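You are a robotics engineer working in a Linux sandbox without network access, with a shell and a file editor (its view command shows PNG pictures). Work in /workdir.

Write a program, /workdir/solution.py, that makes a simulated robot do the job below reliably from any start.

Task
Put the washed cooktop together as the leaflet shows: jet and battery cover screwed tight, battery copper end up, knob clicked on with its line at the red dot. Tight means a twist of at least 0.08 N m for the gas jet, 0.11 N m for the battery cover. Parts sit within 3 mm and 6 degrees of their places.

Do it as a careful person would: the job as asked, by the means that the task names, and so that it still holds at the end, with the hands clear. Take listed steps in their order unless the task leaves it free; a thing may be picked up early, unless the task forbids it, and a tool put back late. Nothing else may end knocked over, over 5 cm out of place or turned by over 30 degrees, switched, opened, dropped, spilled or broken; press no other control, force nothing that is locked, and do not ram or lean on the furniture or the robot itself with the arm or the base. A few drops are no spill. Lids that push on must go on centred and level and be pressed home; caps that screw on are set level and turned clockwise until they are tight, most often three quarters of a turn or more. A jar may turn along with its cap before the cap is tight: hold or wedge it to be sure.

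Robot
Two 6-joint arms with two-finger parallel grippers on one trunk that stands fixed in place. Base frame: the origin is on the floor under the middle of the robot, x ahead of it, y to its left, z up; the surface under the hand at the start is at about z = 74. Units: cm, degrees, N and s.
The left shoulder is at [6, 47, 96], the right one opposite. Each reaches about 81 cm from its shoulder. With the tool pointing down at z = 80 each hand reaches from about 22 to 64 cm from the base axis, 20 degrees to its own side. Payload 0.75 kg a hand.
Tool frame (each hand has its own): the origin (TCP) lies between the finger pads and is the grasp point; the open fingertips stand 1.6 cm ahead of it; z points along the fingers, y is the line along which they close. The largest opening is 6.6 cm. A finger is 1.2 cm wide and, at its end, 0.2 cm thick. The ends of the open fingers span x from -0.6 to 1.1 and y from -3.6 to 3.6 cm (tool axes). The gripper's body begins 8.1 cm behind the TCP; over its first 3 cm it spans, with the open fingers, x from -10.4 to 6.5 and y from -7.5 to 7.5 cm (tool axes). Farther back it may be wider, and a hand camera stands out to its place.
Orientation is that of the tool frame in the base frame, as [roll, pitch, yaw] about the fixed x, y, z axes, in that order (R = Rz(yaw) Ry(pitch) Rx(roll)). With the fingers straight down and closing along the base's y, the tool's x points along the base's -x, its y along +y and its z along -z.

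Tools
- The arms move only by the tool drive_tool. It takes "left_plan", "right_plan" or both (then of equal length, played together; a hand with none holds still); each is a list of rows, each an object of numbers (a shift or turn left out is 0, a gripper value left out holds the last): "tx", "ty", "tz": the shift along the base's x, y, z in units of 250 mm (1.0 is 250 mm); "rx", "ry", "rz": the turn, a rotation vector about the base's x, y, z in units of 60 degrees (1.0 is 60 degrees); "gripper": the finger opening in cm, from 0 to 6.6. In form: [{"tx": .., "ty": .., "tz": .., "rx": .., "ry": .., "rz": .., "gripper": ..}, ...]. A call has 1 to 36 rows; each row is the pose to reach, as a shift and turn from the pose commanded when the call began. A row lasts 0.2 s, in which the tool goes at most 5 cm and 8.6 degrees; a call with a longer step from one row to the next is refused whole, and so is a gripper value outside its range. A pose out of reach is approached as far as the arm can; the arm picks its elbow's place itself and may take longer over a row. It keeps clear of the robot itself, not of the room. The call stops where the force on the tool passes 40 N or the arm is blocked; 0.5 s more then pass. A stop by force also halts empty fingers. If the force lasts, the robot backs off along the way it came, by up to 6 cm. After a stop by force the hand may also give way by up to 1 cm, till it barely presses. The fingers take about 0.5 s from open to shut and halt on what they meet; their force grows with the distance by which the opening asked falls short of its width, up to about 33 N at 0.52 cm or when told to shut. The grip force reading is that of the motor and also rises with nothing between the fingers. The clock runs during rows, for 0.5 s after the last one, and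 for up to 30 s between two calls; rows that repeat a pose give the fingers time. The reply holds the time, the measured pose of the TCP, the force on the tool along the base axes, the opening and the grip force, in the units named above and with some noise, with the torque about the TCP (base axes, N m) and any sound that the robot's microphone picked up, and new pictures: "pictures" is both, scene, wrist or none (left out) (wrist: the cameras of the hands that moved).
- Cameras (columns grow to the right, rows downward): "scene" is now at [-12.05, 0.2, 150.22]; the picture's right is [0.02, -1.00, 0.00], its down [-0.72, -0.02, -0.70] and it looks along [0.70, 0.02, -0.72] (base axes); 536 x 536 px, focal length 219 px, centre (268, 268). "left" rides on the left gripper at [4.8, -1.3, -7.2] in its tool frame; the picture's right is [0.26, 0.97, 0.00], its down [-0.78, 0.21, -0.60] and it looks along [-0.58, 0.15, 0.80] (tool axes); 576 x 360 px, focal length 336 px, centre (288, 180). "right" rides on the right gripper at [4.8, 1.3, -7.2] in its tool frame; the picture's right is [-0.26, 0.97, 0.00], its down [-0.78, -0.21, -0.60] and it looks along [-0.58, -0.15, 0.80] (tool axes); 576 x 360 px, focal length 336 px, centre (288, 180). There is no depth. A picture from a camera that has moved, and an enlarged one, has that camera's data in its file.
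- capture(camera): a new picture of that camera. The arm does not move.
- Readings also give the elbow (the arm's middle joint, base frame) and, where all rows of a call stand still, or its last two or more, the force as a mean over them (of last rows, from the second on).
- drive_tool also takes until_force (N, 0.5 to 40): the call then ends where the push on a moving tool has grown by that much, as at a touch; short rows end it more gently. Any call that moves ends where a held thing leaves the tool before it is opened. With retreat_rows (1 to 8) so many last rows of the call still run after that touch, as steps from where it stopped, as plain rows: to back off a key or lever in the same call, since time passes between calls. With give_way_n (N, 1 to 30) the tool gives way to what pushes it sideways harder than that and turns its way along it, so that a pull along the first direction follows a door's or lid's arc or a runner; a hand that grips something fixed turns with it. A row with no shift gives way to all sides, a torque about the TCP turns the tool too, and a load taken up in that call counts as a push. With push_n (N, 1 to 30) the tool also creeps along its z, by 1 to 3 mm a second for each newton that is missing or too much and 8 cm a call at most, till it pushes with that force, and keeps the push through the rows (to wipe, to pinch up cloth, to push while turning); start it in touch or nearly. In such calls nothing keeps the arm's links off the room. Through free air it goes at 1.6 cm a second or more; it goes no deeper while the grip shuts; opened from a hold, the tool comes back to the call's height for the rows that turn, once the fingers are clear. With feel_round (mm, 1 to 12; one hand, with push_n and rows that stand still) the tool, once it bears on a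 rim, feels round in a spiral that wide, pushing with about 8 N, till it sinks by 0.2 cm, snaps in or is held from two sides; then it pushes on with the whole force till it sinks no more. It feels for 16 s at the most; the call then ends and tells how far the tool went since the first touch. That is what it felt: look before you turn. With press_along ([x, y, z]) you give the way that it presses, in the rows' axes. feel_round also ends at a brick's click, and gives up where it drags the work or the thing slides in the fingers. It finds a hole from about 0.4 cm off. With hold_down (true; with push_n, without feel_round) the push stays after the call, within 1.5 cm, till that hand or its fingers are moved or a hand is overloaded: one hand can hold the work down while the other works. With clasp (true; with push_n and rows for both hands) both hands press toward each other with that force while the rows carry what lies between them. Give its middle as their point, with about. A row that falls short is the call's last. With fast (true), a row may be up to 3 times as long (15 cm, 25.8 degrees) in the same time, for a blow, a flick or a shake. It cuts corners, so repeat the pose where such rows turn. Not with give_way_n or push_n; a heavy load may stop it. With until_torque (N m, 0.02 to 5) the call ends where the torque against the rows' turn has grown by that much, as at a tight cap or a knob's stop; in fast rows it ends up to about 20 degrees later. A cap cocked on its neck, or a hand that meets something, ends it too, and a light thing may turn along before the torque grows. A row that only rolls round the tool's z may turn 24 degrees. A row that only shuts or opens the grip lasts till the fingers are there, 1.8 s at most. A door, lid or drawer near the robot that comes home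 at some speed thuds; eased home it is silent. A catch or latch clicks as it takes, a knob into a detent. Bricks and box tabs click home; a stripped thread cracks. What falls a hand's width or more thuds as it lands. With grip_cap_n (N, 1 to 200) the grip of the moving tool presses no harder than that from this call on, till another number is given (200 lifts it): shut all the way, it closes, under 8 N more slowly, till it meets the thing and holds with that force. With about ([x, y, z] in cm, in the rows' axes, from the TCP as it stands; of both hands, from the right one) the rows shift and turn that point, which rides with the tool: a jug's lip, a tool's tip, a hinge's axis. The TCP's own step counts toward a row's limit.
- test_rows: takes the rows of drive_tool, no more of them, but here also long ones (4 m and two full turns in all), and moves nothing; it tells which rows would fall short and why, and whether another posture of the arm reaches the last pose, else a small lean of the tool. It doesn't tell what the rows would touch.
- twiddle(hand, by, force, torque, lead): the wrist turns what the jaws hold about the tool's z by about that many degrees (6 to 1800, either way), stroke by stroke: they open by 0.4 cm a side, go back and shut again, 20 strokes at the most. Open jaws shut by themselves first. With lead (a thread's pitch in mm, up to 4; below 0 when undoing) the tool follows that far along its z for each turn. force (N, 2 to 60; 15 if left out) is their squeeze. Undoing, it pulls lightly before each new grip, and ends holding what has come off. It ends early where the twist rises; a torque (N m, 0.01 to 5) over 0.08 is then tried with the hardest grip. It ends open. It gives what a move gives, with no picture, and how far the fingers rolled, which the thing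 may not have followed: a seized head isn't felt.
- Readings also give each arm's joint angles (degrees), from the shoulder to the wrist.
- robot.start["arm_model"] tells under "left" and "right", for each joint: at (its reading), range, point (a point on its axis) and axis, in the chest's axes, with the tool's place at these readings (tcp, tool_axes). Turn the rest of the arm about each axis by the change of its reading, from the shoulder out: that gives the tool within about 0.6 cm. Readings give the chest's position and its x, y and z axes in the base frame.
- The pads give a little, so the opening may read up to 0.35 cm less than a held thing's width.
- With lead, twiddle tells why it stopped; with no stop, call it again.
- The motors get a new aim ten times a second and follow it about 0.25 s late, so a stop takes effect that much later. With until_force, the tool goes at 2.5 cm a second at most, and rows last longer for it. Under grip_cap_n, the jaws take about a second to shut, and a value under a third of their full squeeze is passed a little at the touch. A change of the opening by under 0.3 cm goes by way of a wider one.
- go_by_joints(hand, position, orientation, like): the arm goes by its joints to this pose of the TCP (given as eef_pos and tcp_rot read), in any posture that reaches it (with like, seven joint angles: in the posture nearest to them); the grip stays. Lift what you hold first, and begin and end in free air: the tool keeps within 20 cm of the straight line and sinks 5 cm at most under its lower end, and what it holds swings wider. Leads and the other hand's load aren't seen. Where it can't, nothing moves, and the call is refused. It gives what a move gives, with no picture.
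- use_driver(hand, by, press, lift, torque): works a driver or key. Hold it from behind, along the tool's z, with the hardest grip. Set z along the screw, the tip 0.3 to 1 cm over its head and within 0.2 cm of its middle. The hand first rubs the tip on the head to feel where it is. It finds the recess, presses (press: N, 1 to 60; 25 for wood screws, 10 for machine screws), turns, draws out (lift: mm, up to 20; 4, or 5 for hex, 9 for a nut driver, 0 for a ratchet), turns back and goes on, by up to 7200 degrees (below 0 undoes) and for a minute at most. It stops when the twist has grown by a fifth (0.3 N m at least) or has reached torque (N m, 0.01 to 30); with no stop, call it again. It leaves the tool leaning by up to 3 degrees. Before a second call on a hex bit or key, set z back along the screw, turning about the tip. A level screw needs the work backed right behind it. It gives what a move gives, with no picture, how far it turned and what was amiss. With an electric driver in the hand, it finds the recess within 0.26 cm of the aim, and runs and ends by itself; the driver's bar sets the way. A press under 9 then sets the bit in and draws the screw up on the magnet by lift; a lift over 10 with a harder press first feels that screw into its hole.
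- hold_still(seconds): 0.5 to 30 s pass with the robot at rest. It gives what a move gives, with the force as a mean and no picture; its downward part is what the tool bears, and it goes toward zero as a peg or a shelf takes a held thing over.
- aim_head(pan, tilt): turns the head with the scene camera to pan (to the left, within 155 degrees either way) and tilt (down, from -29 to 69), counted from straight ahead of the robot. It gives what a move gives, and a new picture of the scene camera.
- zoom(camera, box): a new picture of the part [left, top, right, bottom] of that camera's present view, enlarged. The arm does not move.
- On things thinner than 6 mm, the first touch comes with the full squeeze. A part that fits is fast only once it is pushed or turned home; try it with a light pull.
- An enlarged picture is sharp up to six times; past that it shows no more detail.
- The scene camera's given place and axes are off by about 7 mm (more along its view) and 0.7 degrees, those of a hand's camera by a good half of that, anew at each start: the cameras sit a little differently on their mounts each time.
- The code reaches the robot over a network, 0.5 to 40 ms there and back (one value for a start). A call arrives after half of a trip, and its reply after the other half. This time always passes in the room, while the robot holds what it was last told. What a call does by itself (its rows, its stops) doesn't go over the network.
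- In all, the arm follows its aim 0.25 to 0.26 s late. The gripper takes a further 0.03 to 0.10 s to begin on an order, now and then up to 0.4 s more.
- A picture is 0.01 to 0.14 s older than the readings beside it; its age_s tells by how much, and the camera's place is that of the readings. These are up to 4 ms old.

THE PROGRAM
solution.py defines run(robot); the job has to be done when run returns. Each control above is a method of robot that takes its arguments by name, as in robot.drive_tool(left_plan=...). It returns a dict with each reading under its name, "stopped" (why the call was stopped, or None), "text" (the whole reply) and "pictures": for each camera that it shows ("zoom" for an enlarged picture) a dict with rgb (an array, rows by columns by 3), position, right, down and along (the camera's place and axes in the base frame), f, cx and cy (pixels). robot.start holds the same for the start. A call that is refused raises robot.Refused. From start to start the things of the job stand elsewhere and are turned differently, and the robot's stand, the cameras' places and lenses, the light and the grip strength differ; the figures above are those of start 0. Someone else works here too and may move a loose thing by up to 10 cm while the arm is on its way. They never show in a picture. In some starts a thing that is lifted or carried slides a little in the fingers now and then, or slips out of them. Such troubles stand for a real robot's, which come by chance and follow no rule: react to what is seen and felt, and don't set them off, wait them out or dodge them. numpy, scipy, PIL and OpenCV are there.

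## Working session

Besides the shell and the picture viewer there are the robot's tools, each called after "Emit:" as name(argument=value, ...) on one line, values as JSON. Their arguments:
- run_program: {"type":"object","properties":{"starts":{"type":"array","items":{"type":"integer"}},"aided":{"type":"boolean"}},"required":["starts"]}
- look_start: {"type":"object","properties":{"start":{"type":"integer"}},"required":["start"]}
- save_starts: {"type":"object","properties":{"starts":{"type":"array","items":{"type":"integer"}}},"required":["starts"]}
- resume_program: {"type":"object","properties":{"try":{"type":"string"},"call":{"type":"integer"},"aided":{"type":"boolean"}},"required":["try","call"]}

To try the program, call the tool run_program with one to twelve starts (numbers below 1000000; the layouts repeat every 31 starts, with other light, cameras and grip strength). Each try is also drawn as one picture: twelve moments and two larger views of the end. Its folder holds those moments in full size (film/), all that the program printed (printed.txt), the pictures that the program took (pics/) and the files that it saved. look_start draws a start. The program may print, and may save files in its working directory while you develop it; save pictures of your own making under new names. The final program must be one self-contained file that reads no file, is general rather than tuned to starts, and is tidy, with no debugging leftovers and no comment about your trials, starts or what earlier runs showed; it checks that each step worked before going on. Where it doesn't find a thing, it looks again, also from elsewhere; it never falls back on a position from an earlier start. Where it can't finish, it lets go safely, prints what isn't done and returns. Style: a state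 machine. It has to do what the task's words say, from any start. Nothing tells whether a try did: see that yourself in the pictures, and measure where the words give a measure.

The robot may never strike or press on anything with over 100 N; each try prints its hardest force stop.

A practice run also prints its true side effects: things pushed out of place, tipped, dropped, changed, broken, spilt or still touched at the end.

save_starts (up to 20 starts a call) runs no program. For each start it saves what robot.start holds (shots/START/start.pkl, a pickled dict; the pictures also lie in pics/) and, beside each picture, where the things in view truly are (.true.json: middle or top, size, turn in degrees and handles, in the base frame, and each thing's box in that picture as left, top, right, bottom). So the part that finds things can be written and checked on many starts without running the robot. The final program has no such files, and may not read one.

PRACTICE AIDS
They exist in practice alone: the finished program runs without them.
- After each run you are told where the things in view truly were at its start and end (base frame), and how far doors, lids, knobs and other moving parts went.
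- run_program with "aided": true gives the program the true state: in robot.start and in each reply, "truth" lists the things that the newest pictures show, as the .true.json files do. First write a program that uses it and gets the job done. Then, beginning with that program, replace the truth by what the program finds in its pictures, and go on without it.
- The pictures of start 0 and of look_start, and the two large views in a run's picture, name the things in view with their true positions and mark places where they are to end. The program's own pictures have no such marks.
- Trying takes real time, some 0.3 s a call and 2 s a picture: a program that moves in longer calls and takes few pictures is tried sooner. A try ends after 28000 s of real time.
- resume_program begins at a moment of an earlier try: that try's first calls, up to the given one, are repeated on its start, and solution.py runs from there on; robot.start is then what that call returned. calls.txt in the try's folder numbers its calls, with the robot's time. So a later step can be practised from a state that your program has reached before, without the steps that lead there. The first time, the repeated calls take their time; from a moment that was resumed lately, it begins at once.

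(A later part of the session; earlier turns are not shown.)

```bash
cd /workdir && cat src/a_math.py src/b_shapes.py src/c_models.py
```

```text
"""Puts the single-burner cooktop together as its leaflet shows.

Lengths are in cm and angles in degrees. A pose is a 4x4 matrix in the base frame.
"""
import re
from dataclasses import dataclass, replace
from enum import Enum, auto
from functools import cached_property, lru_cache
from itertools import product

import cv2
import numpy as np
from scipy.ndimage import gaussian_filter
from scipy.optimize import least_squares
from scipy.spatial import ConvexHull
from scipy.spatial.transform import Rotation

UP = np.array([0.0, 0.0, 1.0])


# ---------------------------------------------------------------- poses

def pose(rotation=None, at=(0, 0, 0)):
    T = np.eye(4)
    if rotation is not None:
        T[:3, :3] = rotation
    T[:3, 3] = at
    return T


def shift(x=0.0, y=0.0, z=0.0):
    return pose(at=(x, y, z))


def turn(axis, degrees):
    """A turn about the x, y or z axis (0, 1 or 2)."""
    i, j = (axis + 1) % 3, (axis + 2) % 3
    c, s = np.cos(np.radians(degrees)), np.sin(np.radians(degrees))
    T = np.eye(4)
    T[i, i], T[i, j], T[j, i], T[j, j] = c, -s, s, c
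    return T


def inverse(T):
    return pose(T[:3, :3].T, -T[:3, :3].T @ T[:3, 3])


def apply(T, points):
    return np.asarray(points, float) @ T[:3, :3].T + T[:3, 3]


def from_twist(x):
    """The pose for a shift and a rotation vector."""
    return pose(Rotation.from_rotvec(x[3:], degrees=True).as_matrix(), x[:3])


def to_twist(T):
    return np.r_[T[:3, 3], Rotation.from_matrix(T[:3, :3]).as_rotvec(degrees=True)]


def difference(a, b):
    """The shift and turn, along the base's axes, that lead from pose b to pose a."""
    return to_twist(pose(a[:3, :3] @ b[:3, :3].T, a[:3, 3] - b[:3, 3]))


def displaced(T, x):
    """T shifted and turned about its own origin, along the base's axes."""
    return pose(from_twist(x)[:3, :3] @ T[:3, :3], T[:3, 3] + x[:3])


def norm(v):
    return np.linalg.norm(v, axis=-1)


def unit(v):
    return v / np.maximum(norm(v), 1e-12)[..., None]


def heading(v):
    return np.degrees(np.arctan2(v[1], v[0]))


def tilt(T):
    return np.degrees(np.arccos(np.clip(T[2, 2], -1, 1)))


def leaning(azimuth, lean):
    """The tool pointing down, its fingertips swung out by `lean` towards `azimuth`."""
    return turn(2, azimuth) @ turn(1, 180 - lean)


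def corners(xs, ys, zs):
    return np.array(list(product(xs, ys, zs)), float)


def steps(reach, step):
    """Even steps from -reach to reach, with zero among them."""
    count = int(np.ceil(reach / step - 1e-9))
    return np.linspace(-reach, reach, 2 * count + 1)


def uprighted(T, like):
    """The pose `like`, turned about its own z to where it is nearest to T."""
    M = inverse(like) @ T
    return like @ turn(2, heading([M[0, 0] + M[1, 1], M[1, 0] - M[0, 1]]))


# ---------------------------------------------------------------- shapes

class Swept:
    """A solid: a profile of (radius, height) corners swept round the z axis or a rectangle."""

    def __init__(self, colour, profile, at=np.eye(4), sides=32, core=(0, 0)):
        self.colour, self.back, self.square = colour, inverse(at), sides == 4
        self.profile, self.core = np.array(profile, float), np.array(core, float)
        angles = (np.arange(sides) + 0.5) * 2 * np.pi / sides
        rays = np.c_[np.cos(angles), np.sin(angles)]
        rays = np.sign(rays) if self.square else rays * (1 + 3.3 / sides ** 2)
        rings = [np.c_[np.sign(rays) * core + max(r, 1e-4) * rays, np.full(sides, z)]
                 for r, z in profile]
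        self.vertices = apply(at, np.concatenate(rings))
        a = np.arange(len(self.vertices)).reshape(-1, sides)
        b, d = np.roll(a, -1, 1), np.roll(a, -1, 0)
        c = np.roll(b, -1, 0)
        self.faces = np.concatenate([np.stack(f, -1).reshape(-1, 3) for f in ((a, b, c), (a, c, d))])

    def distance(self, points):
        p = apply(self.back, points)
        beyond = np.abs(p[:, :2]) - self.core
        radius = beyond.max(1) if self.square else norm(np.maximum(beyond, 0))
        to = np.c_[radius + 1e-6, p[:, 2]][:, None] - self.profile
        side = np.roll(self.profile, -1, 0) - self.profile
        along = np.clip((to * side).sum(2) / (side * side).sum(1), 0, 1)
        gap = norm(to - along[..., None] * side).min(1)
        spans = (to[..., 1] < 0) != (to[..., 1] < side[:, 1])
        left = (side[:, 0] * to[..., 1] - side[:, 1] * to[..., 0]) * side[:, 1] > 0
        return np.where((spans & left).sum(1) % 2 == 1, -gap, gap)


class Hull:
    """The convex solid that some points span."""

    def __init__(self, colour, points):
        hull = ConvexHull(points)
        self.colour, self.vertices, self.planes = colour, hull.points, hull.equations
        a, b, c = self.vertices[hull.simplices.T]
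        outward = (np.cross(b - a, c - a) * self.planes[:, :3]).sum(1) > 0
        self.faces = np.where(outward[:, None], hull.simplices, hull.simplices[:, ::-1])

    def distance(self, points):
        return (points @ self.planes[:, :3].T + self.planes[:, 3]).max(1)


def block(colour, xs, ys, zs):
    return Hull(colour, corners(xs, ys, zs))


def rod(colour, radius, bottom, top, at=np.eye(4), sides=32):
    return Swept(colour, [(0, bottom), (radius, bottom), (radius, top), (0, top)], at, sides)


def tube(colour, inner, outer, bottom, top, at=np.eye(4), sides=32, core=(0, 0)):
    profile = [(inner, bottom), (outer, bottom), (outer, top), (inner, top)]
    return Swept(colour, profile, at, sides, core)


class Shape:
    """Solids joined into one body, as a mesh to match with pictures and as a volume to avoid."""

    def __init__(self, *solids):
        self.solids = solids
        self.vertices = np.concatenate([s.vertices for s in solids])
        firsts = np.cumsum([0] + [len(s.vertices) for s in solids])
        self.faces = np.concatenate([s.faces + first for s, first in zip(solids, firsts)])
        self.colours = np.concatenate([[s.colour] * len(s.faces) for s in solids])
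        a, b, c = self.vertices[self.faces.T]
        self.areas, self.normals = norm(np.cross(b - a, c - a)) / 2, unit(np.cross(b - a, c - a))
        self.triangles = self.vertices[self.faces[self.areas > 1e-3]]
        self.boxes = np.array([[s.vertices.min(0), s.vertices.max(0)] for s in solids])
        self.centre = (self.vertices.min(0) + self.vertices.max(0)) / 2
        self.radius = norm(self.vertices - self.centre).max()

    @cached_property
    def edges(self):
        """The two ends and the two faces of each edge, and whether it is sharp."""
        ends = np.sort(self.faces[:, [0, 1, 1, 2, 2, 0]].reshape(-1, 2))
        order = np.lexsort(ends.T)
        ends, faces = ends[order[::2]], (order // 3).reshape(-1, 2)
        flatness = (self.normals[faces[:, 0]] * self.normals[faces[:, 1]]).sum(1)
        keep = (flatness < 0.99999) & (norm(np.subtract(*self.vertices[ends.T])) > 2e-3)
        return self.vertices[ends[keep]], faces[keep], flatness[keep] < 0.88

    @cached_property
    def skin(self):
        """Points spread over the surface, more densely on rare colours, and the face of each."""
        count = np.arange(400) + 0.5
        shares = self.areas / np.array([self.areas[self.colours == c].sum() for c in self.colours]) ** 0.4
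        faces = np.searchsorted(np.cumsum(shares), count / len(count) * shares.sum())
        u, v = np.sqrt(count * 0.7549 % 1)[:, None], (count * 0.5698 % 1)[:, None]
        a, b, c = self.vertices[self.faces[faces].T]
        return a * (1 - u) + b * u * (1 - v) + c * u * v, faces

    @cached_property
    def probes(self):
        """Surface points that stand for the body in tests for room."""
        points = np.r_[self.vertices, self.skin[0]]
        cells = np.round(points / max(self.radius / 7, 0.3))
        return points[np.unique(cells, axis=0, return_index=True)[1]]

    @cached_property
    def round(self):
        return all(isinstance(s, Swept) and not s.core.any() for s in self.solids)

    @cached_property
    def rests(self):
        """The poses in which the body can lie on the level z = 0, but for a turn about z."""
        weight = self.vertices[self.faces].mean(1).T @ self.areas / self.areas.sum()
        planes, rests = ConvexHull(self.vertices.round(3)).equations, [np.eye(4)]
        heights = -planes[:, 3] - planes[:, :3] @ weight
        for plane, height in sorted(zip(planes, heights), key=lambda pair: pair[1]):
            down, apart = plane[:3], np.arccos(np.clip(planes[:, :3] @ plane[:3], -1, 1))
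            if heights[apart < np.radians(14)].min() < height - 0.01:
                continue
            if (planes @ np.r_[weight + height * down, 1]).max() > 2e-3:
                continue
            if self.round:
                down = np.array([norm(down[:2]), 0, down[2]])
            if all(rest[2, :3] @ down > -0.95 for rest in rests):
                turned = Rotation.align_vectors([-UP], [down])[0].as_matrix()
                rests.append(pose(turned, (0, 0, -plane[3])))
        return rests

    def distance(self, points, far):
        """How far each point is outside the body; `far` stands for anything farther."""
        gaps = np.full(len(points), float(far))
        for solid, (low, high) in zip(self.solids, self.boxes):
            near = ((points > low - far) & (points < high + far)).all(1)
            if near.any():
                gaps[near] = np.minimum(gaps[near], solid.distance(points[near]))
        return gaps


@dataclass(eq=False, frozen=True)
class Thing:
    shape: Shape
    pose: np.ndarray

    @cached_property
    def centre(self):
        return apply(self.pose, self.shape.centre)

    @cached_property
    def probes(self):
        return apply(self.pose, self.shape.probes)

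    def at(self, T):
        return Thing(self.shape, T)


def gaps_to(things, points, far=2.5):
    """How far each point is from the nearest of the things, up to `far`."""
    gaps = np.full(len(points), float(far))
    for thing in things:
        near = norm(points - thing.centre) < thing.shape.radius + far
        if near.any():
            inside = apply(inverse(thing.pose), points[near])
            gaps[near] = np.minimum(gaps[near], thing.shape.distance(inside, far))
    return gaps


def hidden(eye, points, things):
    """Which of the points the things hide from the eye."""
    lengths, blocked = norm(points - eye), np.zeros(len(points), bool)
    for thing in things:
        back = inverse(thing.pose)
        rays, origin = unit(points - eye) @ back[:3, :3].T, apply(back, eye)
        to = thing.shape.centre - origin
        passing = norm(to - np.clip(rays @ to, 0, lengths)[:, None] * rays)
        near = np.flatnonzero((passing < thing.shape.radius) & ~blocked)
        if not len(near):
            continue
        a, b, c = (thing.shape.triangles - origin).transpose(1, 0, 2)
        normal = np.cross(b - a, c - a)
        depth = (normal * a).sum(1)
        a, b, c, normal, depth = (v[depth < 0] for v in (a, b, c, normal, depth))
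        rays = rays[near]
        i, j = np.nonzero((rays @ np.cross(a, b).T <= 0) & (rays @ np.cross(b, c).T <= 0))
        inside = (rays[i] * np.cross(c, a)[j]).sum(1) <= 0
        before = depth[j] > (rays[i] * normal[j]).sum(1) * (lengths[near[i]] - 0.04)
        blocked[near[i[inside & before]]] = True
    return blocked


# ---------------------------------------------------------------- the things of the job

TABLE_TOP, TRAY_FLOOR, PLATE_HEIGHT = 74.0, 0.4, 6.8

# The cooktop's frame lies on its plate, in the middle of the burner, with x towards the back.
STEM, RED_DOT, WELL = shift(-14, -6.8), shift(-11.2, -6.8), shift(-14.3, 7.2)
SOCKETS = [turn(2, 72 * k) @ shift(9.4) @ turn(2, 180) for k in range(5)]
COOKTOP = Shape(
    block("grey", (-18.5, 11.5), (-12.5, 12.5), (-2.8, 0)),
    Swept("white", [(2.12, 0.01), (2.62, 0.01), (2.62, 0.7), (2.24, 0.7), (2.12, 0.58)]),
    rod("brass", 0.3, 0.01, 0.8, sides=12),
    rod("brass", 0.3, 0.01, 1.35, STEM, sides=12),
    rod("red", 0.35, 0, 0.012, RED_DOT, sides=12),
    tube("dark", 0.8, 1.05, 0.01, 1.0, WELL),
    *[tube("dark", 0.62, 0.92, 0.01, 1.8, at, sides=4, core=(0.3, 0)) for at in SOCKETS])
COOKTOP_TRIM = Shape(*COOKTOP.solids[1:], block("grey", (-18.5, -18.4), (-12.5, 12.5), (-2.8, 0)),
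                     *[block("grey", (-18.5, 11.5), (y - 0.05, y + 0.05), (-2.8, 0)) for y in (-12.5, 12.5)])
COOKTOP_FOOT = Shape(block("red", (-17.5, 10.5), (-11.5, 11.5), (-PLATE_HEIGHT, -2.8)))

# Each part's frame lies in the middle of its foot, with z up when it is in its place.
JET = Shape(Swept("brass", [(0, 0), (0.89, 0), (0.89, 1.6), (0, 2.04)], sides=24))
GUARD = Shape(Swept("dark", [(2.76, 0), (6.8, 0), (7.2, 1.7), (7.0, 1.7), (6.6, 0.2), (2.76, 0.2)],
                    sides=48))
CUP = Shape(Swept("white", [(1.3, 0), (2.02, 0), (2.02, 2.3), (2.9, 2.3), (2.9, 3.2), (2.02, 3.2),
                            (2.02, 3.68), (1.9, 3.8), (1.42, 3.8), (1.3, 3.68)]))
RING = Shape(tube("brass", 2.13, 2.9, 0, 1.4))
CROWN = Shape(Swept("brass", [(0.6, 0), (1.15, 0), (1.15, 0.8), (1.7, 0.8), (1.7, 3.0), (0.6, 3.0)]))
CAP = Shape(Swept("dark", [(0, 0), (0.48, 0), (0.48, 0.7), (1.9, 0.7), (1.9, 1.6), (1.1, 1.74),
                           (0, 1.8)]))
SUPPORT = Shape(
    block("dark", (-0.78, 0.78), (-0.5, 0.5), (0, 8.4)),
    Hull("dark", np.r_[corners([0.78], (-0.5, 0.5), (6.2, 8.4)),
                       corners([5.4], (-0.5, 0.5), (7.5, 8.3))]))
BATTERY = Shape(rod("blue", 0.7, 0, 3.3, sides=24), rod("copper", 0.7, 3.3, 4.88, sides=24),
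                rod("grey", 0.27, 4.88, 5.0, sides=12))
KNOB = Shape(rod("dark", 2.1, 0, 0.8), rod("dark", 0.72, 0.81, 1.55, sides=16),
             block("dark", (-1.96, 1.96), (-0.55, 0.55), (0.81, 2.78)),
             block("white", (0.6, 1.85), (-0.16, 0.16), (2.781, 2.795)))
COVER = Shape(Swept("dark", [(0, 0), (1.48, 0), (1.48, 2.46), (1.34, 2.6), (0, 2.6)]))

TRAY_RIM = Swept("cream", [(1.7, 0), (2.1, 0), (2.3, 1.6), (2.0, 1.6), (1.7, TRAY_FLOOR)],
                 core=(13.7, 13.2))
TRAY_BOTTOM = Hull("cream", [(*corner[:2] * 1.01, z) for corner in TRAY_RIM.vertices[:32]
                             for z in (0.01, TRAY_FLOOR)])
RACK_SLOTS = [shift(-10.5 + 6 * (k % 3), 4.5 - 13 * (k // 3), TRAY_FLOOR) @ turn(2, 90)
              for k in range(5)]
TRAY = Shape(TRAY_RIM, TRAY_BOTTOM)
RACK = Shape(tube("grey", 0.85, 1.3, TRAY_FLOOR, 2.3, shift(2.4, -8.4), sides=16),
             tube("grey", 0.6, 1.25, TRAY_FLOOR, 1.5, shift(9.6, 9.0), sides=16),
             *[tube("grey", 0.62, 0.92, 0, 3.0, at, sides=4, core=(0.3, 0)) for at in RACK_SLOTS])
RACK_TRAY = Shape(*TRAY.solids, *RACK.solids)
LEAFLET = Shape(Hull("paper", np.r_[corners((0, 0.3), (-21.2, 21.2), [0]),
                                    corners((15.6, 15.9), (-21.2, 21.2), [25.8])]))
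TABLE = Shape(block("wood", (15, 130), (-100, 100), (-5, 0)))
TABLE_EDGE = Shape(block("wood", (-35, 35), (0, 3), (-0.01, 0)))
WALL = Shape(block("grey", (-90, 70), (-10, 0), (0, 90)))


# ---------------------------------------------------------------- the robot's own shape

def finger_section(z, opening, side):
    """The four corners of a finger at a place along the tool's z."""
    part = (1.6 - z) / 5.8
    xs = (-0.133 - 2.07 * part, 0.856 + 1.16 * part)
    ys = np.array([0.573 * part, 0.165 + 2.57 * part]) + opening / 2
    return corners(xs, side * ys, [z])


@lru_cache(maxsize=None)
def finger_shape(opening):
    return Shape(*[Hull("dark", np.r_[finger_section(1.6, opening, side),
                                      finger_section(-4.2, opening, side)]) for side in (-1, 1)])


@lru_cache(maxsize=None)
def knuckle_shape(opening):
    ys = np.array([0.3, 3.0]) + opening / 2
    return Shape(*[Hull("dark", np.r_[finger_section(-3.4, opening, side),
                                      corners((-2.8, 2.8), side * ys, (-5.4, -8.1))])
                   for side in (-1, 1)])


@lru_cache(maxsize=None)
def palm_shape(camera_side):
    """The gripper's rail and motor, the hand camera, and the bracket opposite to it."""
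    return Shape(block("dark", (-3.1, 3.1), (-7.5, 7.5), (-11, -8.1)),
                 block("dark", (-3.2, 3.2), (-3.2, 3.2), (-22, -11)),
                 block("dark", (4.2, 6.6), np.array([-1.2, 1.2]) + 1.4 * camera_side, (-9.4, -7.3)),
                 block("dark", (-10.4, -3), (-2.3, 2.3), (-15, -9.3)))


LINK = Shape(rod("dark", 4.5, -2, 32, sides=8))
TRUNK = Shape(block("dark", (-30, 19), (-62, 62), (60, 83.5)),
              *[rod("dark", 9, 83, 101, shift(6, y), sides=12) for y in (-47, 47)])


# ---------------------------------------------------------------- the leaflet's steps

@dataclass(eq=False)
class Step:
    name: str
    shape: Shape
    place: np.ndarray       # on the cooktop
    entry: float            # the height over its place at which the part meets what takes it
    fastening: str = None
    let_go: float = 0.1     # the height over its place down to which the fingers lower it
    slack: float = 0.3      # how much higher it may stick
    twist: float = 0.0      # the torque (N m) at which it counts as tight
    turns: float = 0.0      # how many turns its thread has

    @property
    def hover(self):
        return self.entry + 0.7


STEPS = [
    Step("gas jet", JET, shift(), 0.8, "screw", let_go=0.3, twist=0.08, turns=3),
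    Step("drip guard", GUARD, shift(), 1.8),
    Step("burner cup", CUP, shift(), 1.8),
    Step("flame ring", RING, shift(z=3.2), 0.6),
    Step("burner crown", CROWN, shift(z=3.0), 1.6),
    Step("burner cap", CAP, shift(z=5.3), 0.7),
    *[Step(f"pan support {k + 1}", SUPPORT, SOCKETS[k], 1.8) for k in (0, 1, 4, 2, 3)],
    Step("battery", BATTERY, WELL @ shift(z=-2.8), 3.8, let_go=0.6),
    Step("knob", KNOB, STEM, 1.35, "click", slack=0.5),
    Step("battery cover", COVER, WELL @ shift(z=0.1), 2.2, "screw", let_go=0.4, twist=0.11, turns=2),
]
```

```bash
cd /workdir && cat src/d_vision.py src/e_arm.py
```

```text
# ---------------------------------------------------------------- pictures

DIRECTIONS = 8
COLOURS = ["dark", "brass", "copper", "blue", "white", "cream", "wood"]
FINE = 0.2      # the step of a close search
NO_SHIFT = np.zeros((1, 3))
CONTRAST = {CUP: 0.55, GUARD: 0.8}      # these have fainter edges than the other parts


def ramp(x, zero, one):
    return np.clip((x - zero) / (one - zero), 0, 1)


def given_place(picture):
    axes = np.column_stack([picture["right"], picture["down"], picture["along"]])
    return pose(Rotation.from_matrix(axes).as_matrix(), picture["position"])


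class View:
    """A picture with its camera's pose, how that shows plain steel, and the robot's body then."""

    def __init__(self, picture, place, steel=None, body=()):
        self.rgb = np.asarray(picture["rgb"], np.float32)
        self.f, self.middle = picture["f"], np.array([picture["cx"], picture["cy"]])
        self.size = np.array(self.rgb.shape[1::-1])
        self.place, self.steel, self.body = place, steel, body

    @cached_property
    def halved(self):
        rgb = cv2.resize(self.rgb[:self.size[1] // 2 * 2, :self.size[0] // 2 * 2], None,
                         fx=0.5, fy=0.5, interpolation=cv2.INTER_AREA)
        cx, cy = self.middle / 2
        return View(dict(rgb=rgb, f=self.f / 2, cx=cx, cy=cy), self.place, self.steel, self.body)

    def coarsened(self, point, step):
        """The view, shrunk till a step at that point is about three pixels long."""
        fine = step > 4 * self.pixel_size(point) and self.size.min() > 80
        return self.halved.coarsened(point, step) if fine else self

    @property
    def eye(self):
        return self.place[:3, 3]

    def carry(self, move):
        """Moves the view along with a thing in it that has moved since."""
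        self.place, self.body = move @ self.place, [thing.at(move @ thing.pose) for thing in self.body]

    def project(self, points):
        p = (points - self.eye) @ self.place[:3, :3]
        return self.middle + self.f * p[..., :2] / np.maximum(p[..., 2:], 1e-3)

    def rays(self, pixels):
        flat = (np.asarray(pixels, float) - self.middle) / self.f
        return np.concatenate([flat, np.ones_like(flat[..., :1])], -1) @ self.place[:3, :3].T

    def on_level(self, pixels, z):
        rays = self.rays(pixels)
        return self.eye + rays * (z - self.eye[2]) / np.minimum(rays[..., 2:], -1e-3)

    def shows(self, points, border=3):
        pixels = self.project(points)
        return ((pixels > border) & (pixels < self.size - border)).all(-1)

    def hides(self, points, things):
        return hidden(self.eye, points, [*things, *self.body])

    def pixel_size(self, point):
        return norm(point - self.eye) / self.f

    def read(self, image, pixels, *layer):
        x, y = np.moveaxis(np.clip(pixels, 0, self.size - 1).astype(int), -1, 0)
        return image[(*layer, y, x)]

    @cached_property
    def smooth(self):
        return cv2.GaussianBlur(self.rgb, (0, 0), 0.7)

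    @cached_property
    def edge_maps(self):
        """For each direction, how clearly an edge with that normal passes near each pixel."""
        image = np.log(cv2.GaussianBlur(self.rgb, (0, 0), 1.0) + 12)
        gx, gy = cv2.Sobel(image, -1, 1, 0) / 8, cv2.Sobel(image, -1, 0, 1) / 8
        xx, xy, yy = (gx * gx).sum(2), (gx * gy).sum(2), (gy * gy).sum(2)
        maps = []
        for angle in np.arange(DIRECTIONS) * np.pi / DIRECTIONS:
            c, s = float(np.cos(angle)), float(np.sin(angle))
            across = np.maximum(c * c * xx + 2 * c * s * xy + s * s * yy, 0)
            clear = np.maximum(np.sqrt(across) - np.sqrt(np.maximum(xx + yy - across, 0)), 0)
            clear = cv2.dilate(clear / (clear + 0.06), np.ones((3, 3), np.uint8))
            clear = cv2.GaussianBlur(clear, (0, 0), 1.2)
            maps.append(clear - 0.5 * cv2.blur(clear, (25, 25)))
        return np.array(maps)

    @cached_property
    def colour_maps(self):
        """For each of COLOURS, how well each pixel goes with it."""
        r, g, b = np.moveaxis(np.log((self.smooth + 4) / (self.steel + 4)), -1, 0)
        red, yellow, light = r - g, g - b, np.maximum(np.maximum(r, g), b)
        return np.array([
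            ramp(light, -0.5, -0.85) * ramp(np.abs(yellow), 0.6, 0.3),
            ramp(yellow, 0.4, 0.6) * ramp(red - 0.3 * yellow, 0.22, 0.12),
            ramp(red, 0.33, 0.42) * ramp(red - 0.3 * yellow, 0.12, 0.22),
            ramp(yellow, -0.08, -0.2) * ramp(light, -1.9, -1.5),
            ramp(light, -1.0, -0.6) * ramp(yellow, 0.13, 0.03),
            ramp(light, -0.8, -0.4) * ramp(np.abs(yellow - 0.1), 0.1, 0.05),
            ramp(np.abs(red - 0.28), 0.15, 0.08) * ramp(np.abs(yellow - 0.31), 0.22, 0.12)])

    def covered(self, things):
        """A mask of the pixels that the things and the robot take up."""
        mask = np.zeros(self.size[::-1], np.uint8)
        for thing in [*things, *self.body]:
            triangles = apply(thing.pose, thing.shape.triangles)
            ahead = ((triangles - self.eye) @ self.place[:3, 2]).min(1) > 0.5
            for triangle in self.project(triangles[ahead]).astype(np.int32):
                cv2.fillConvexPoly(mask, triangle, 1)
        return cv2.dilate(mask, np.ones((5, 5), np.uint8)) > 0

    def edges_near(self, pixels, normals, reach):
        """How far along each normal the four clearest edges lie; infinite where there are fewer."""
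        offsets = np.arange(-reach - 1.5, reach + 1.51, 0.5)
        line = pixels[:, None] + offsets[:, None] * normals[:, None] - 0.5
        sideways = normals[:, None, ::-1] * (1.5, -1.5)
        colours = sum(cv2.remap(self.smooth, (line + k * sideways).astype(np.float32), None,
                                cv2.INTER_LINEAR, borderMode=cv2.BORDER_REPLICATE)
                      for k in (-1, 0, 1)) / 3
        slope = norm(colours[:, 4:] - colours[:, :-4]) / 3.46
        before, here, after = slope[:, :-2], slope[:, 1:-1], slope[:, 2:]
        strength = here / (colours[:, 3:-3].mean(2) + 25) * ((here > before) & (here >= after))
        found = offsets[3:-3] + (before - after) / np.minimum(before - 2 * here + after, -1e-9) / 4
        best = np.argsort(-strength, 1)[:, :4]
        found, strength = np.take_along_axis(found, best, 1), np.take_along_axis(strength, best, 1)
        return np.where(strength > np.maximum(0.012, strength[:, :1] / 4), found, np.inf)


def outline(view, thing, others, count):
    """Points on the thing's edges that the view shows, with their normals in the picture."""
    ends, faces, sharp = thing.shape.edges
    eye = apply(inverse(thing.pose), view.eye)
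    facing = (thing.shape.normals[faces] * (eye - ends[:, :1])).sum(2) > 0
    rim = facing[:, 0] != facing[:, 1]
    ends = apply(thing.pose, ends[rim | (sharp & facing[:, 0])])
    lengths = view.f * norm(unit(ends[:, 1] - view.eye) - unit(ends[:, 0] - view.eye))
    total = np.r_[0, np.cumsum(lengths)]
    marks = np.arange(1.0, total[-1], max(total[-1] / (5 * count), 2.0))
    edge = np.searchsorted(total, marks) - 1
    along = ends[edge, 1] - ends[edge, 0]
    points = ends[edge, 0] + along * ((marks - total[edge]) / lengths[edge])[:, None]
    keep = np.flatnonzero(view.shows(points))
    keep = keep[::len(keep) // (2 * count) + 1]
    keep = keep[~view.hides(points[keep], [thing, *others])]
    points, along = points[keep], along[keep]
    tangent = unit(view.project(points + 1e-3 * along) - view.project(points))
    return points, tangent[:, ::-1] * (-1, 1)


def surface(view, thing, others):
    """Points on the thing's surface that the view shows, their colours, and the share not hidden."""
    points, faces = thing.shape.skin
    points, normals = apply(thing.pose, points), thing.shape.normals[faces] @ thing.pose[:3, :3].T
    facing = np.flatnonzero((normals * unit(view.eye - points)).sum(1) > 0.3)
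    facing = facing[~hidden(view.eye, points[facing], [thing])]
    shown = facing[view.shows(points[facing])]
    shown = shown[~view.hides(points[shown], others)]
    return points[shown], thing.shape.colours[faces[shown]], len(shown) / max(len(facing), 1)


@dataclass
class Fit:
    pose: np.ndarray
    agreement: float        # the share of the visible outline that lies on edges in the pictures
    information: np.ndarray


def refine(thing, views, others, spread, frame=None, reaches=(6, 4, 3, 2)):
    """Moves a thing till its edges lie on those in the pictures.

    `spread` is how far it is expected to be off, as a shift and a turn in `frame`.
    """
    frame = pose(at=thing.pose[:3, 3]) if frame is None else frame
    prior = np.diag(1 / np.square(spread))
    moved, fit = np.zeros(6), Fit(thing.pose, 0.0, np.zeros((6, 6)))
    for reach in reaches:
        slopes, offsets = [], []
        for view in views:
            points, normals = outline(view, thing.at(fit.pose), others, 200)
            if len(points) < 8:
                continue
            p = apply(inverse(view.place), points)
            slope = np.c_[normals, -(normals * p[:, :2]).sum(1) / p[:, 2]] * view.f / p[:, 2:]
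            slope = slope @ view.place[:3, :3].T @ frame[:3, :3]
            arms = apply(inverse(frame), points) - moved[:3]
            slopes.append(np.c_[slope, np.radians(np.cross(arms, slope))])
            offsets.append(view.edges_near(view.project(points), normals, reach))
        if not slopes:
            break
        slopes, offsets = np.concatenate(slopes), np.minimum(np.concatenate(offsets), 1e3)
        step = np.zeros(6)
        for scale in np.geomspace(max(reach / 1.5, 1), max(reach / 5, 0.8), 8):
            misses = offsets - (slopes @ step)[:, None]
            misses = np.take_along_axis(misses, np.abs(misses).argmin(1)[:, None], 1)[:, 0]
            weighted = slopes.T / (1 + (misses / scale) ** 2) ** 2 / 9
            information = weighted @ slopes
            step += np.linalg.solve(information + prior, weighted @ misses - prior @ (moved + step))
        moved += step
        fit = Fit(frame @ from_twist(moved) @ inverse(frame) @ thing.pose,
                  float(np.mean(np.abs(misses) < 1.2)), information)
    return fit


def edge_scores(view, thing, others, shifts, count=60):
    """For each shift of the thing, how well its outline meets edges in the picture."""
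    points, normals = outline(view, thing, others, count)
    if len(points) < 8:
        return np.zeros(len(shifts))
    layer = np.round(np.arctan2(normals[:, 1], normals[:, 0]) / np.pi * DIRECTIONS).astype(int)
    pixels = view.project(points + shifts[:, None])
    return view.read(view.edge_maps, pixels, layer % DIRECTIONS).mean(1).clip(0)


def likeness(views, thing, others, step, shifts=NO_SHIFT):
    """For each shift of the thing, how well the views go with its edges and its colours."""
    total, shares = np.zeros(len(shifts)), 0
    for view in views:
        view = view.coarsened(thing.centre, step)
        points, colours, share = surface(view, thing, others)
        fits, weights = 0, 0
        for layer, colour in enumerate(COLOURS):
            coloured = points[colours == colour]
            if len(coloured):
                pixels = view.project(coloured[::len(coloured) // 40 + 1] + shifts[:, None])
                fits += len(coloured) ** 0.5 * view.read(view.colour_maps, pixels, layer).mean(1)
                weights += len(coloured) ** 0.5
        if weights:
            total += share * edge_scores(view, thing, others, shifts) * fits / weights
            shares += share
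    return total / max(shares, 0.5) / CONTRAST.get(thing.shape, 1)


def snap(views, guesses, others, reach, spread, frame=None, step=None):
    """The thing as it goes best with the views, and how well, starting from several guesses.

    Each guess is tried at shifts of up to `reach`, along the axes of `frame` that are free to move.
    """
    step = step or guesses[0].shape.radius / 8
    axes = np.eye(3) if frame is None else frame[:3, :3]
    shifts = corners(*[steps(limit, step) for limit in reach]) @ axes.T
    ranked = []
    for guess in guesses:
        scores = likeness(views, guess, others, step, shifts)
        ranked.append((scores.max(), guess.at(pose(at=shifts[scores.argmax()]) @ guess.pose)))
    ranked.sort(key=lambda pair: -pair[0])
    results = []
    for score, thing in ranked[:6]:
        if score < 0.7 * ranked[0][0]:
            break
        widest = np.clip(step / min(view.pixel_size(thing.centre) for view in views), 3, 16)
        reaches = np.round(np.geomspace(widest, 2, 4 if widest < 8 else 6))
        fit = refine(thing, views, others, spread, frame, reaches)
        thing = thing.at(fit.pose)
        results.append((thing, np.sqrt(fit.agreement * likeness(views, thing, others, step / 2)[0])))
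    return max(results, key=lambda pair: pair[1])


def confirm(views, thing, others, reach, spread, frame=None):
    """As `snap`, for a thing whose pose is nearly known: a shift needs good evidence."""
    near, far = (snap(views, [thing], others, limits, spread, frame, FINE) for limits in ((0, 0, 0), reach))
    return far if far[1] > near[1] + 0.05 else near


def line_up(view, thing, angle, spread):
    """Fits a large thing in one view whose camera may be turned by up to `angle` from its pose."""
    middle = view.eye + view.place[:3, 2] * norm(thing.centre - view.eye)
    frame, distance = pose(view.place[:3, :3], middle), norm(middle - view.eye)
    across = steps(distance * np.radians(angle), 3 * distance / view.f)
    shifts = corners(across, across, [0]) @ frame[:3, :3].T
    best = (-1, None)
    for roll, depth in product(steps(angle / 2, 2.5), steps(angle / 4, 1.2)):
        T = frame @ shift(z=depth) @ turn(2, roll) @ inverse(frame) @ thing.pose
        scores = edge_scores(view, thing.at(T), [], shifts, 100)
        if scores.max() > best[0]:
            best = (scores.max(), pose(at=shifts[scores.argmax()]) @ T)
    return refine(thing.at(best[1]), [view], [], spread, reaches=(12, 8, 6, 4, 3, 2))


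def register(view, landmark, others, point):
    """Corrects a view's pose by a known thing that it shows round a point; tells how well that went."""
    fit = refine(landmark, [view], others, [0.15, 0.15, 0.15, 0.3, 0.3, 0.3], pose(at=point))
    view.place = landmark.pose @ inverse(fit.pose) @ view.place
    return fit.agreement


def plate_colour(view, cooktop):
    points = apply(cooktop, corners(np.linspace(-17, 10, 14), np.linspace(-11, 11, 12), [0.02]))
    points = points[view.shows(points)]
    return np.median(view.read(view.smooth, view.project(points[~view.hides(points, [])])), 0)


# ---------------------------------------------------------------- arms

JOINT_LOW = np.array([-170, -98, 28, -168, 6, -168])
JOINT_HIGH = np.array([170, 70.1, 165, 168, 121, 168])
JOINT_PLAY = np.array([0.08, 0.80, 0.22, 0.16, 0.16, 0.16])   # a joint trails its command by this
JOINT_SAG = np.array([0, -1.0, -0.4, 0, 0, 0])                # and rests this far beyond it
JOINT_SWEEP = np.array([1.0, 1.0, 0.7, 0.3, 0.35, 0.15])      # cm that the hand moves for a degree
WIDEST = 6.6


class Trouble(Exception):
    """A step did not go as it should."""


class Chain:
    """The kinematics of an arm, as its motors reckon them."""

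    def __init__(self, model, chest):
        points = np.array(model["point"])
        self.shoulder = points[1] + chest
        self.upper, self.fore = norm(points[3] - points[1]), norm(points[5] - points[3])
        self.hand = norm(np.array(model["tcp"]) - points[5])
        self.crook = np.degrees(np.arccos(np.clip(self.fore / self.upper, 0, 1)))

    def links(self, q):
        """The poses of the upper arm, the forearm and the tool, each with z along it."""
        upper = pose(at=self.shoulder) @ turn(2, q[0]) @ turn(1, q[1] + self.crook)
        fore = upper @ shift(z=self.upper) @ turn(1, q[2] - self.crook)
        tool = fore @ shift(z=self.fore) @ turn(2, q[3]) @ turn(1, q[4]) @ turn(2, q[5])
        return upper, fore, tool @ shift(z=self.hand)

    def tool(self, q):
        return self.links(q)[2]

    def joints(self, T):
        wrist = T[:3, 3] - self.hand * T[:3, 2] - self.shoulder
        a, b = self.upper, self.fore
        bend = np.arccos(np.clip((wrist @ wrist - a * a - b * b) / (2 * a * b), -1, 1))
        drop = np.arctan2(norm(wrist[:2]), wrist[2]) - np.arctan2(b * np.sin(bend), a + b * np.cos(bend))
        swing, drop, bend = heading(wrist), np.degrees(drop), np.degrees(bend)
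        M = (turn(2, swing) @ turn(1, drop + bend)).T @ T
        rest = np.arctan2(M[1, 2], M[0, 2]), np.arccos(min(M[2, 2], 1)), np.arctan2(M[2, 1], -M[2, 0])
        return np.r_[swing, drop - self.crook, bend + self.crook, np.degrees(rest)]


def allowed(q):
    return bool(((q >= JOINT_LOW) & (q <= JOINT_HIGH)).all())


def taken_up(lag, ways):
    """The lags of joints that turn in some directions: at least their play."""
    return np.where((ways * JOINT_PLAY - lag) * ways > 0, ways * JOINT_PLAY, lag)


def unloaded(lag):
    return np.clip(lag, -1.25 * JOINT_PLAY, 1.25 * JOINT_PLAY)


class Arm:
    """One arm with its hand and camera. Its poses are true ones, by way of its calibration."""

    def __init__(self, rig, side):
        self.rig, self.side = rig, side
        self.outward = 1 if side == "left" else -1
        self.chain = Chain(rig.reply["arm_model"][side], np.array(rig.reply["chest position"]))
        self.palm = palm_shape(-self.outward)
        picture = rig.reply["pictures"][side]
        self.given_mount = inverse(self.read_pose()) @ given_place(picture)
        self.lens = {key: picture[key] for key in ("f", "cx", "cy")}
        self.aim = self.q       # the posture that the arm would settle in if it had no play
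        self.steel = None
        self.shunned = []       # tool poses in which the present step has had trouble
        self.set_errors(np.zeros(18))
        self.parked = self.joints_for(shift(30, 46 * self.outward, 104) @ leaning(0, 10))

    def set_errors(self, errors):
        """Takes on errors of the joints' zeros, of the camera's mount and of the arm's footing."""
        at = pose(at=self.chain.shoulder)
        self.zeros, self.mount = errors[:6], self.given_mount @ from_twist(errors[6:12])
        self.footing = at @ from_twist(errors[12:]) @ inverse(at)

    def reading(self, name):
        return self.rig.reply[f"{self.side}_{name}"]

    def read_pose(self):
        turned = Rotation.from_euler("xyz", self.reading("tcp_rot"), degrees=True)
        return pose(turned.as_matrix(), self.reading("eef_pos"))

    @property
    def q(self):
        return self.chain.joints(self.read_pose())

    @property
    def opening(self):
        return float(np.clip(self.reading("grip_width"), 0, WIDEST))

    @property
    def tool(self):
        return self.tool_at(self.q)

    @property
    def is_parked(self):
        return np.abs(self.q - self.parked).max() < 4

    def tool_at(self, q):
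        return self.footing @ self.chain.tool(q + self.zeros)

    def joints_for(self, T):
        return self.chain.joints(inverse(self.footing) @ T) - self.zeros

    def reaches(self, T):
        return allowed(self.joints_for(T))

    def fingers(self, T=None, opening=None):
        T = self.tool if T is None else T
        opening = round(self.opening if opening is None else opening, 2)
        return [Thing(finger_shape(opening), T), Thing(knuckle_shape(opening), T)]

    def body(self, q=None):
        """The arm and its hand as things, but for the fingers."""
        upper, fore, tool = self.chain.links((self.q if q is None else q) + self.zeros)
        return [Thing(shape, self.footing @ T)
                for shape, T in ((self.palm, tool), (LINK, fore), (LINK, upper))]

    def whole(self):
        return self.fingers() + self.body()

    def send(self, shifts, **options):
        """Plays rows, each a shift and turn from the present command, and maybe an opening."""
        scale = dict(tx=25, ty=25, tz=25, rx=60, ry=60, rz=60, gripper=1)
        rows = [{key: float(value / scale[key]) for key, value in zip(scale, row)} for row in shifts]
        return self.rig.call("drive_tool", **{f"{self.side}_plan": rows}, **options)

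    def follow(self, path, opening=None, pushing=False, **options):
        """Leads the joints along at most 28 postures, taking up their play on the way.

        With `pushing`, the command stays as far ahead of the arm as it has got by now.
        """
        last, stretch, rows = self.q, np.zeros(6), [np.zeros(6)]
        command = self.chain.tool(self.aim + JOINT_SAG)
        lag = self.aim - last if pushing else unloaded(self.aim - last)
        for q in path:
            move = np.where(np.abs(q - last) > 0.06, q - last, 0)
            lag = taken_up(lag, np.sign(move))
            last, stretch = last + move, move + stretch * (move * stretch >= 0)
            row = difference(self.chain.tool(q + lag + JOINT_SAG), command)
            count = int(max(norm((row - rows[-1]).reshape(2, 3)) / (4.9, 8.4))) + 1
            rows += list(np.linspace(rows[-1], row, count + 1)[1:])
        rows = [row if opening is None else np.r_[row, opening] for row in rows[1:]]
        reply = self.send(rows + rows[-1:], **options)
        short, way = path[-1] - self.q, np.sign(stretch)
        lag = taken_up(short + lag, way * ((stretch - short) * way > 0.1))
        self.aim = self.q + (-JOINT_SAG if reply["stopped"] else lag if pushing else unloaded(lag))
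        return reply["stopped"]

    def relax(self):
        """Takes the command back to where the arm stands, so that no motor pulls."""
        q = self.q
        row = difference(self.chain.tool(q + JOINT_SAG), self.chain.tool(self.aim + JOINT_SAG))
        self.aim = self.q - JOINT_SAG if self.send([row] * 2)["stopped"] else q

    def move(self, path, opening=None, pushing=False):
        stopped = self.follow(path, opening, pushing)
        if stopped:
            raise Trouble(f"the {self.side} arm was stopped: {stopped}")

    def travel(self, postures, opening=None):
        """Goes through some postures in free air, gathering and losing speed gently."""
        postures = np.array([self.q, *postures])
        fine = np.concatenate([np.linspace(a, b, 16, endpoint=False)
                               for a, b in zip(postures, postures[1:])] + [postures[-1:]])
        tools = [self.chain.tool(q) for q in fine]
        moves = [difference(a, b) for a, b in zip(tools, tools[1:])]
        costs = [max(norm(move[:3]) / 2.8, norm(move[3:]) / 5.5, np.abs(dq).max() / 8.0, 1e-6)
                 for move, dq in zip(moves, np.diff(fine, axis=0))]
        total = np.r_[0, np.cumsum(costs)]
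        count = int(total[-1]) + 3
        speeds = np.minimum(np.minimum(np.arange(1, count + 1), np.arange(count, 0, -1)), 2.5)
        marks = np.cumsum(speeds) / speeds.sum() * total[-1]
        path = np.array([np.interp(marks, total, joint) for joint in fine.T]).T
        for piece in np.array_split(path, -(-count // 28)):
            self.move(piece, opening)

    def slide(self, goal, step=0.7):
        """Takes the tool straight to a pose nearby."""
        start = self.tool
        move = difference(goal, start)
        count = min(int(max(norm(move[:3]) / step, norm(move[3:]) / 3)) + 1, 28)
        self.move([self.joints_for(displaced(start, move * (k + 1) / count)) for k in range(count)])

    def steering(self, tip, shoulder=True):
        """The matrix from a small move of a frame that rides on the tool to the joints' moves.

        The wrist does as much as it can, since it has less play than shoulder and elbow.
        """
        q, here = self.q, self.tool @ tip
        weights = np.diag(1 / np.array([0.03, 0.03, 0.06, 1, 1, 1]))
        slopes = [100 * difference(self.tool_at(q + dq) @ tip, here) for dq in np.eye(6) / 100]
        sparing = np.diag([0, 3 if shoulder else 1000, 2, 0, 0, 0])
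        return np.linalg.pinv(np.r_[weights @ np.transpose(slopes), sparing])[:, :6] @ weights

    def nudge(self, wanted, tip, pushing=False, stride=(0, 0, 0)):
        """Makes a small shift and turn of a frame that rides on the tool, and a stride of the arm."""
        whole = self.joints_for(shift(*stride) @ self.tool) - self.q
        dq = whole + self.steering(tip) @ wanted
        if dq[1] * (self.aim - self.q)[1] < 0 and abs(dq[1]) < 0.17:
            dq = whole + self.steering(tip, shoulder=False) @ wanted
        self.move([self.q + dq], pushing=pushing)

    def circle(self, tip, radius):
        """Takes a frame that rides on the tool round a small level circle, keeping the push."""
        steering = self.steering(tip, shoulder=False)[:, :2]
        ring = [turn(2, angle)[:2, 0] * radius for angle in range(0, 390, 30)] + [np.zeros(2)]
        self.move([self.q + steering @ point for point in ring], pushing=True)

    def settle(self, goal, tip=np.eye(4), within=0.08):
        """Corrects the arm's sag and play till a frame that rides on the tool is at its goal."""
        if norm(difference(goal, self.tool @ tip) / (0.8, 0.8, 0.8, 4, 4, 4)) > 1:
            self.slide(goal @ inverse(tip))
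        asked, start = np.zeros(3), self.tool @ tip
        for attempt in range(8):
            error = difference(goal, self.tool @ tip)
            held_up = norm(asked - difference(self.tool @ tip, start)[:3]) > 1.3
            if held_up or norm(error / (1, 1, 2, 25, 25, 25)) < within * (1 + 0.1 * attempt):
                break
            self.nudge(0.8 * error, tip)
            asked += 0.8 * error[:3]

    def advance(self, goal, tip=np.eye(4), away=UP, mouth=0.0, slack=np.inf):
        """Takes a frame that rides on the tool along a line to its goal, or till it bears on something.

        It stops to centre just before the distance `mouth`, and feels for the way in if it is held
        up by more than `slack`. Returns how far from the goal it stays.
        """
        short, pauses, radii = 0.0, 0, [0.15, 0.25, 0.35]
        while True:
            error = difference(goal, self.tool @ tip)
            left, step = -error[:3] @ away, 0.0
            error[:3] += left * away
            if left < 0.06 or short > 0.55 and (left < slack or not radii):
                return left
            if short > 0.55:
                self.circle(tip, radii.pop(0))
            else:
                if 0 < left - mouth < 0.45 and norm(error[:3]) > 0.07 and pauses < 4 * bool(mouth):
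                    pauses += 1
                else:
                    step = 0.2 if short > 0.15 else min(left + 0.03, 0.5 if left - mouth > 1.5 else 0.3)
                x, y, z = -step * away
                self.nudge(0.7 * error + (0, 0, z, 0, 0, 0), tip, pushing=True, stride=(x, y, 0))
            gained = left - difference(self.tool @ tip, goal)[:3] @ away
            short = 0.0 if gained > 0.15 else max(short + step - gained, 0)

    def swing(self, point, angle, **options):
        """Turns the tool about the upright through a point; tells why it was stopped, if it was."""
        axis, start = pose(at=point), self.tool
        return self.follow([self.joints_for(axis @ turn(2, part) @ inverse(axis) @ start)
                            for part in np.linspace(0, angle, int(abs(angle) / 5) + 2)[1:]], **options)

    def grip(self, opening):
        for _ in range(3):
            stopped = self.send([[0, 0, 0, 0, 0, 0, opening]] * 2)["stopped"]
            if stopped:
                self.aim = self.q - JOINT_SAG
            elif self.opening > opening - 0.3:
                return
        raise Trouble(f"the {self.side} hand's fingers are held up")

    def look(self, target=None, radius=None):
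        """A picture of the hand's camera, enlarged round a target if there is one."""
        return self.rig.look(self.side, self.lens, lambda: self.tool @ self.mount, self.steel,
                             target, radius)


class Rig:
    """The robot, and the newest readings that it gave."""

    def __init__(self, robot):
        self.robot, self.reply, self.sounds = robot, dict(robot.start), []
        self.left, self.right = Arm(self, "left"), Arm(self, "right")
        self.arms = (self.left, self.right)

    def other(self, arm):
        return self.left if arm is self.right else self.right

    def call(self, control, **arguments):
        try:
            reply = getattr(self.robot, control)(**arguments)
        except self.robot.Refused as refusal:
            raise Trouble(f"the robot refused: {refusal}")
        self.reply.update(reply)
        self.sounds += re.findall(r"\w+", " ".join(re.findall(r"heard: (.*)", reply["text"])))
        return reply

    def look(self, camera, lens, place, steel, target=None, radius=None):
        """A view by a camera, enlarged round a target if a radius is given."""
        box = None
        if radius:
            p = apply(inverse(place()), target)
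            middle = np.array([lens["cx"], lens["cy"]])
            share = max(lens["f"] * radius * norm(p) / p[2] ** 2 / middle[1], 1 / 6)
            if p[2] > 0 and share < 0.9:
                half = middle * share
                at = np.clip(middle + lens["f"] * p[:2] / p[2], half, 2 * middle - half)
                box = [round(float(edge), 2) for edge in np.r_[at - half, at + half]]
        if box:
            picture = self.call("zoom", camera=camera, box=box)["pictures"]["zoom"]
        else:
            picture = self.call("capture", camera=camera)["pictures"][camera]
        return View(picture, place(), steel, self.left.whole() + self.right.whole())
```

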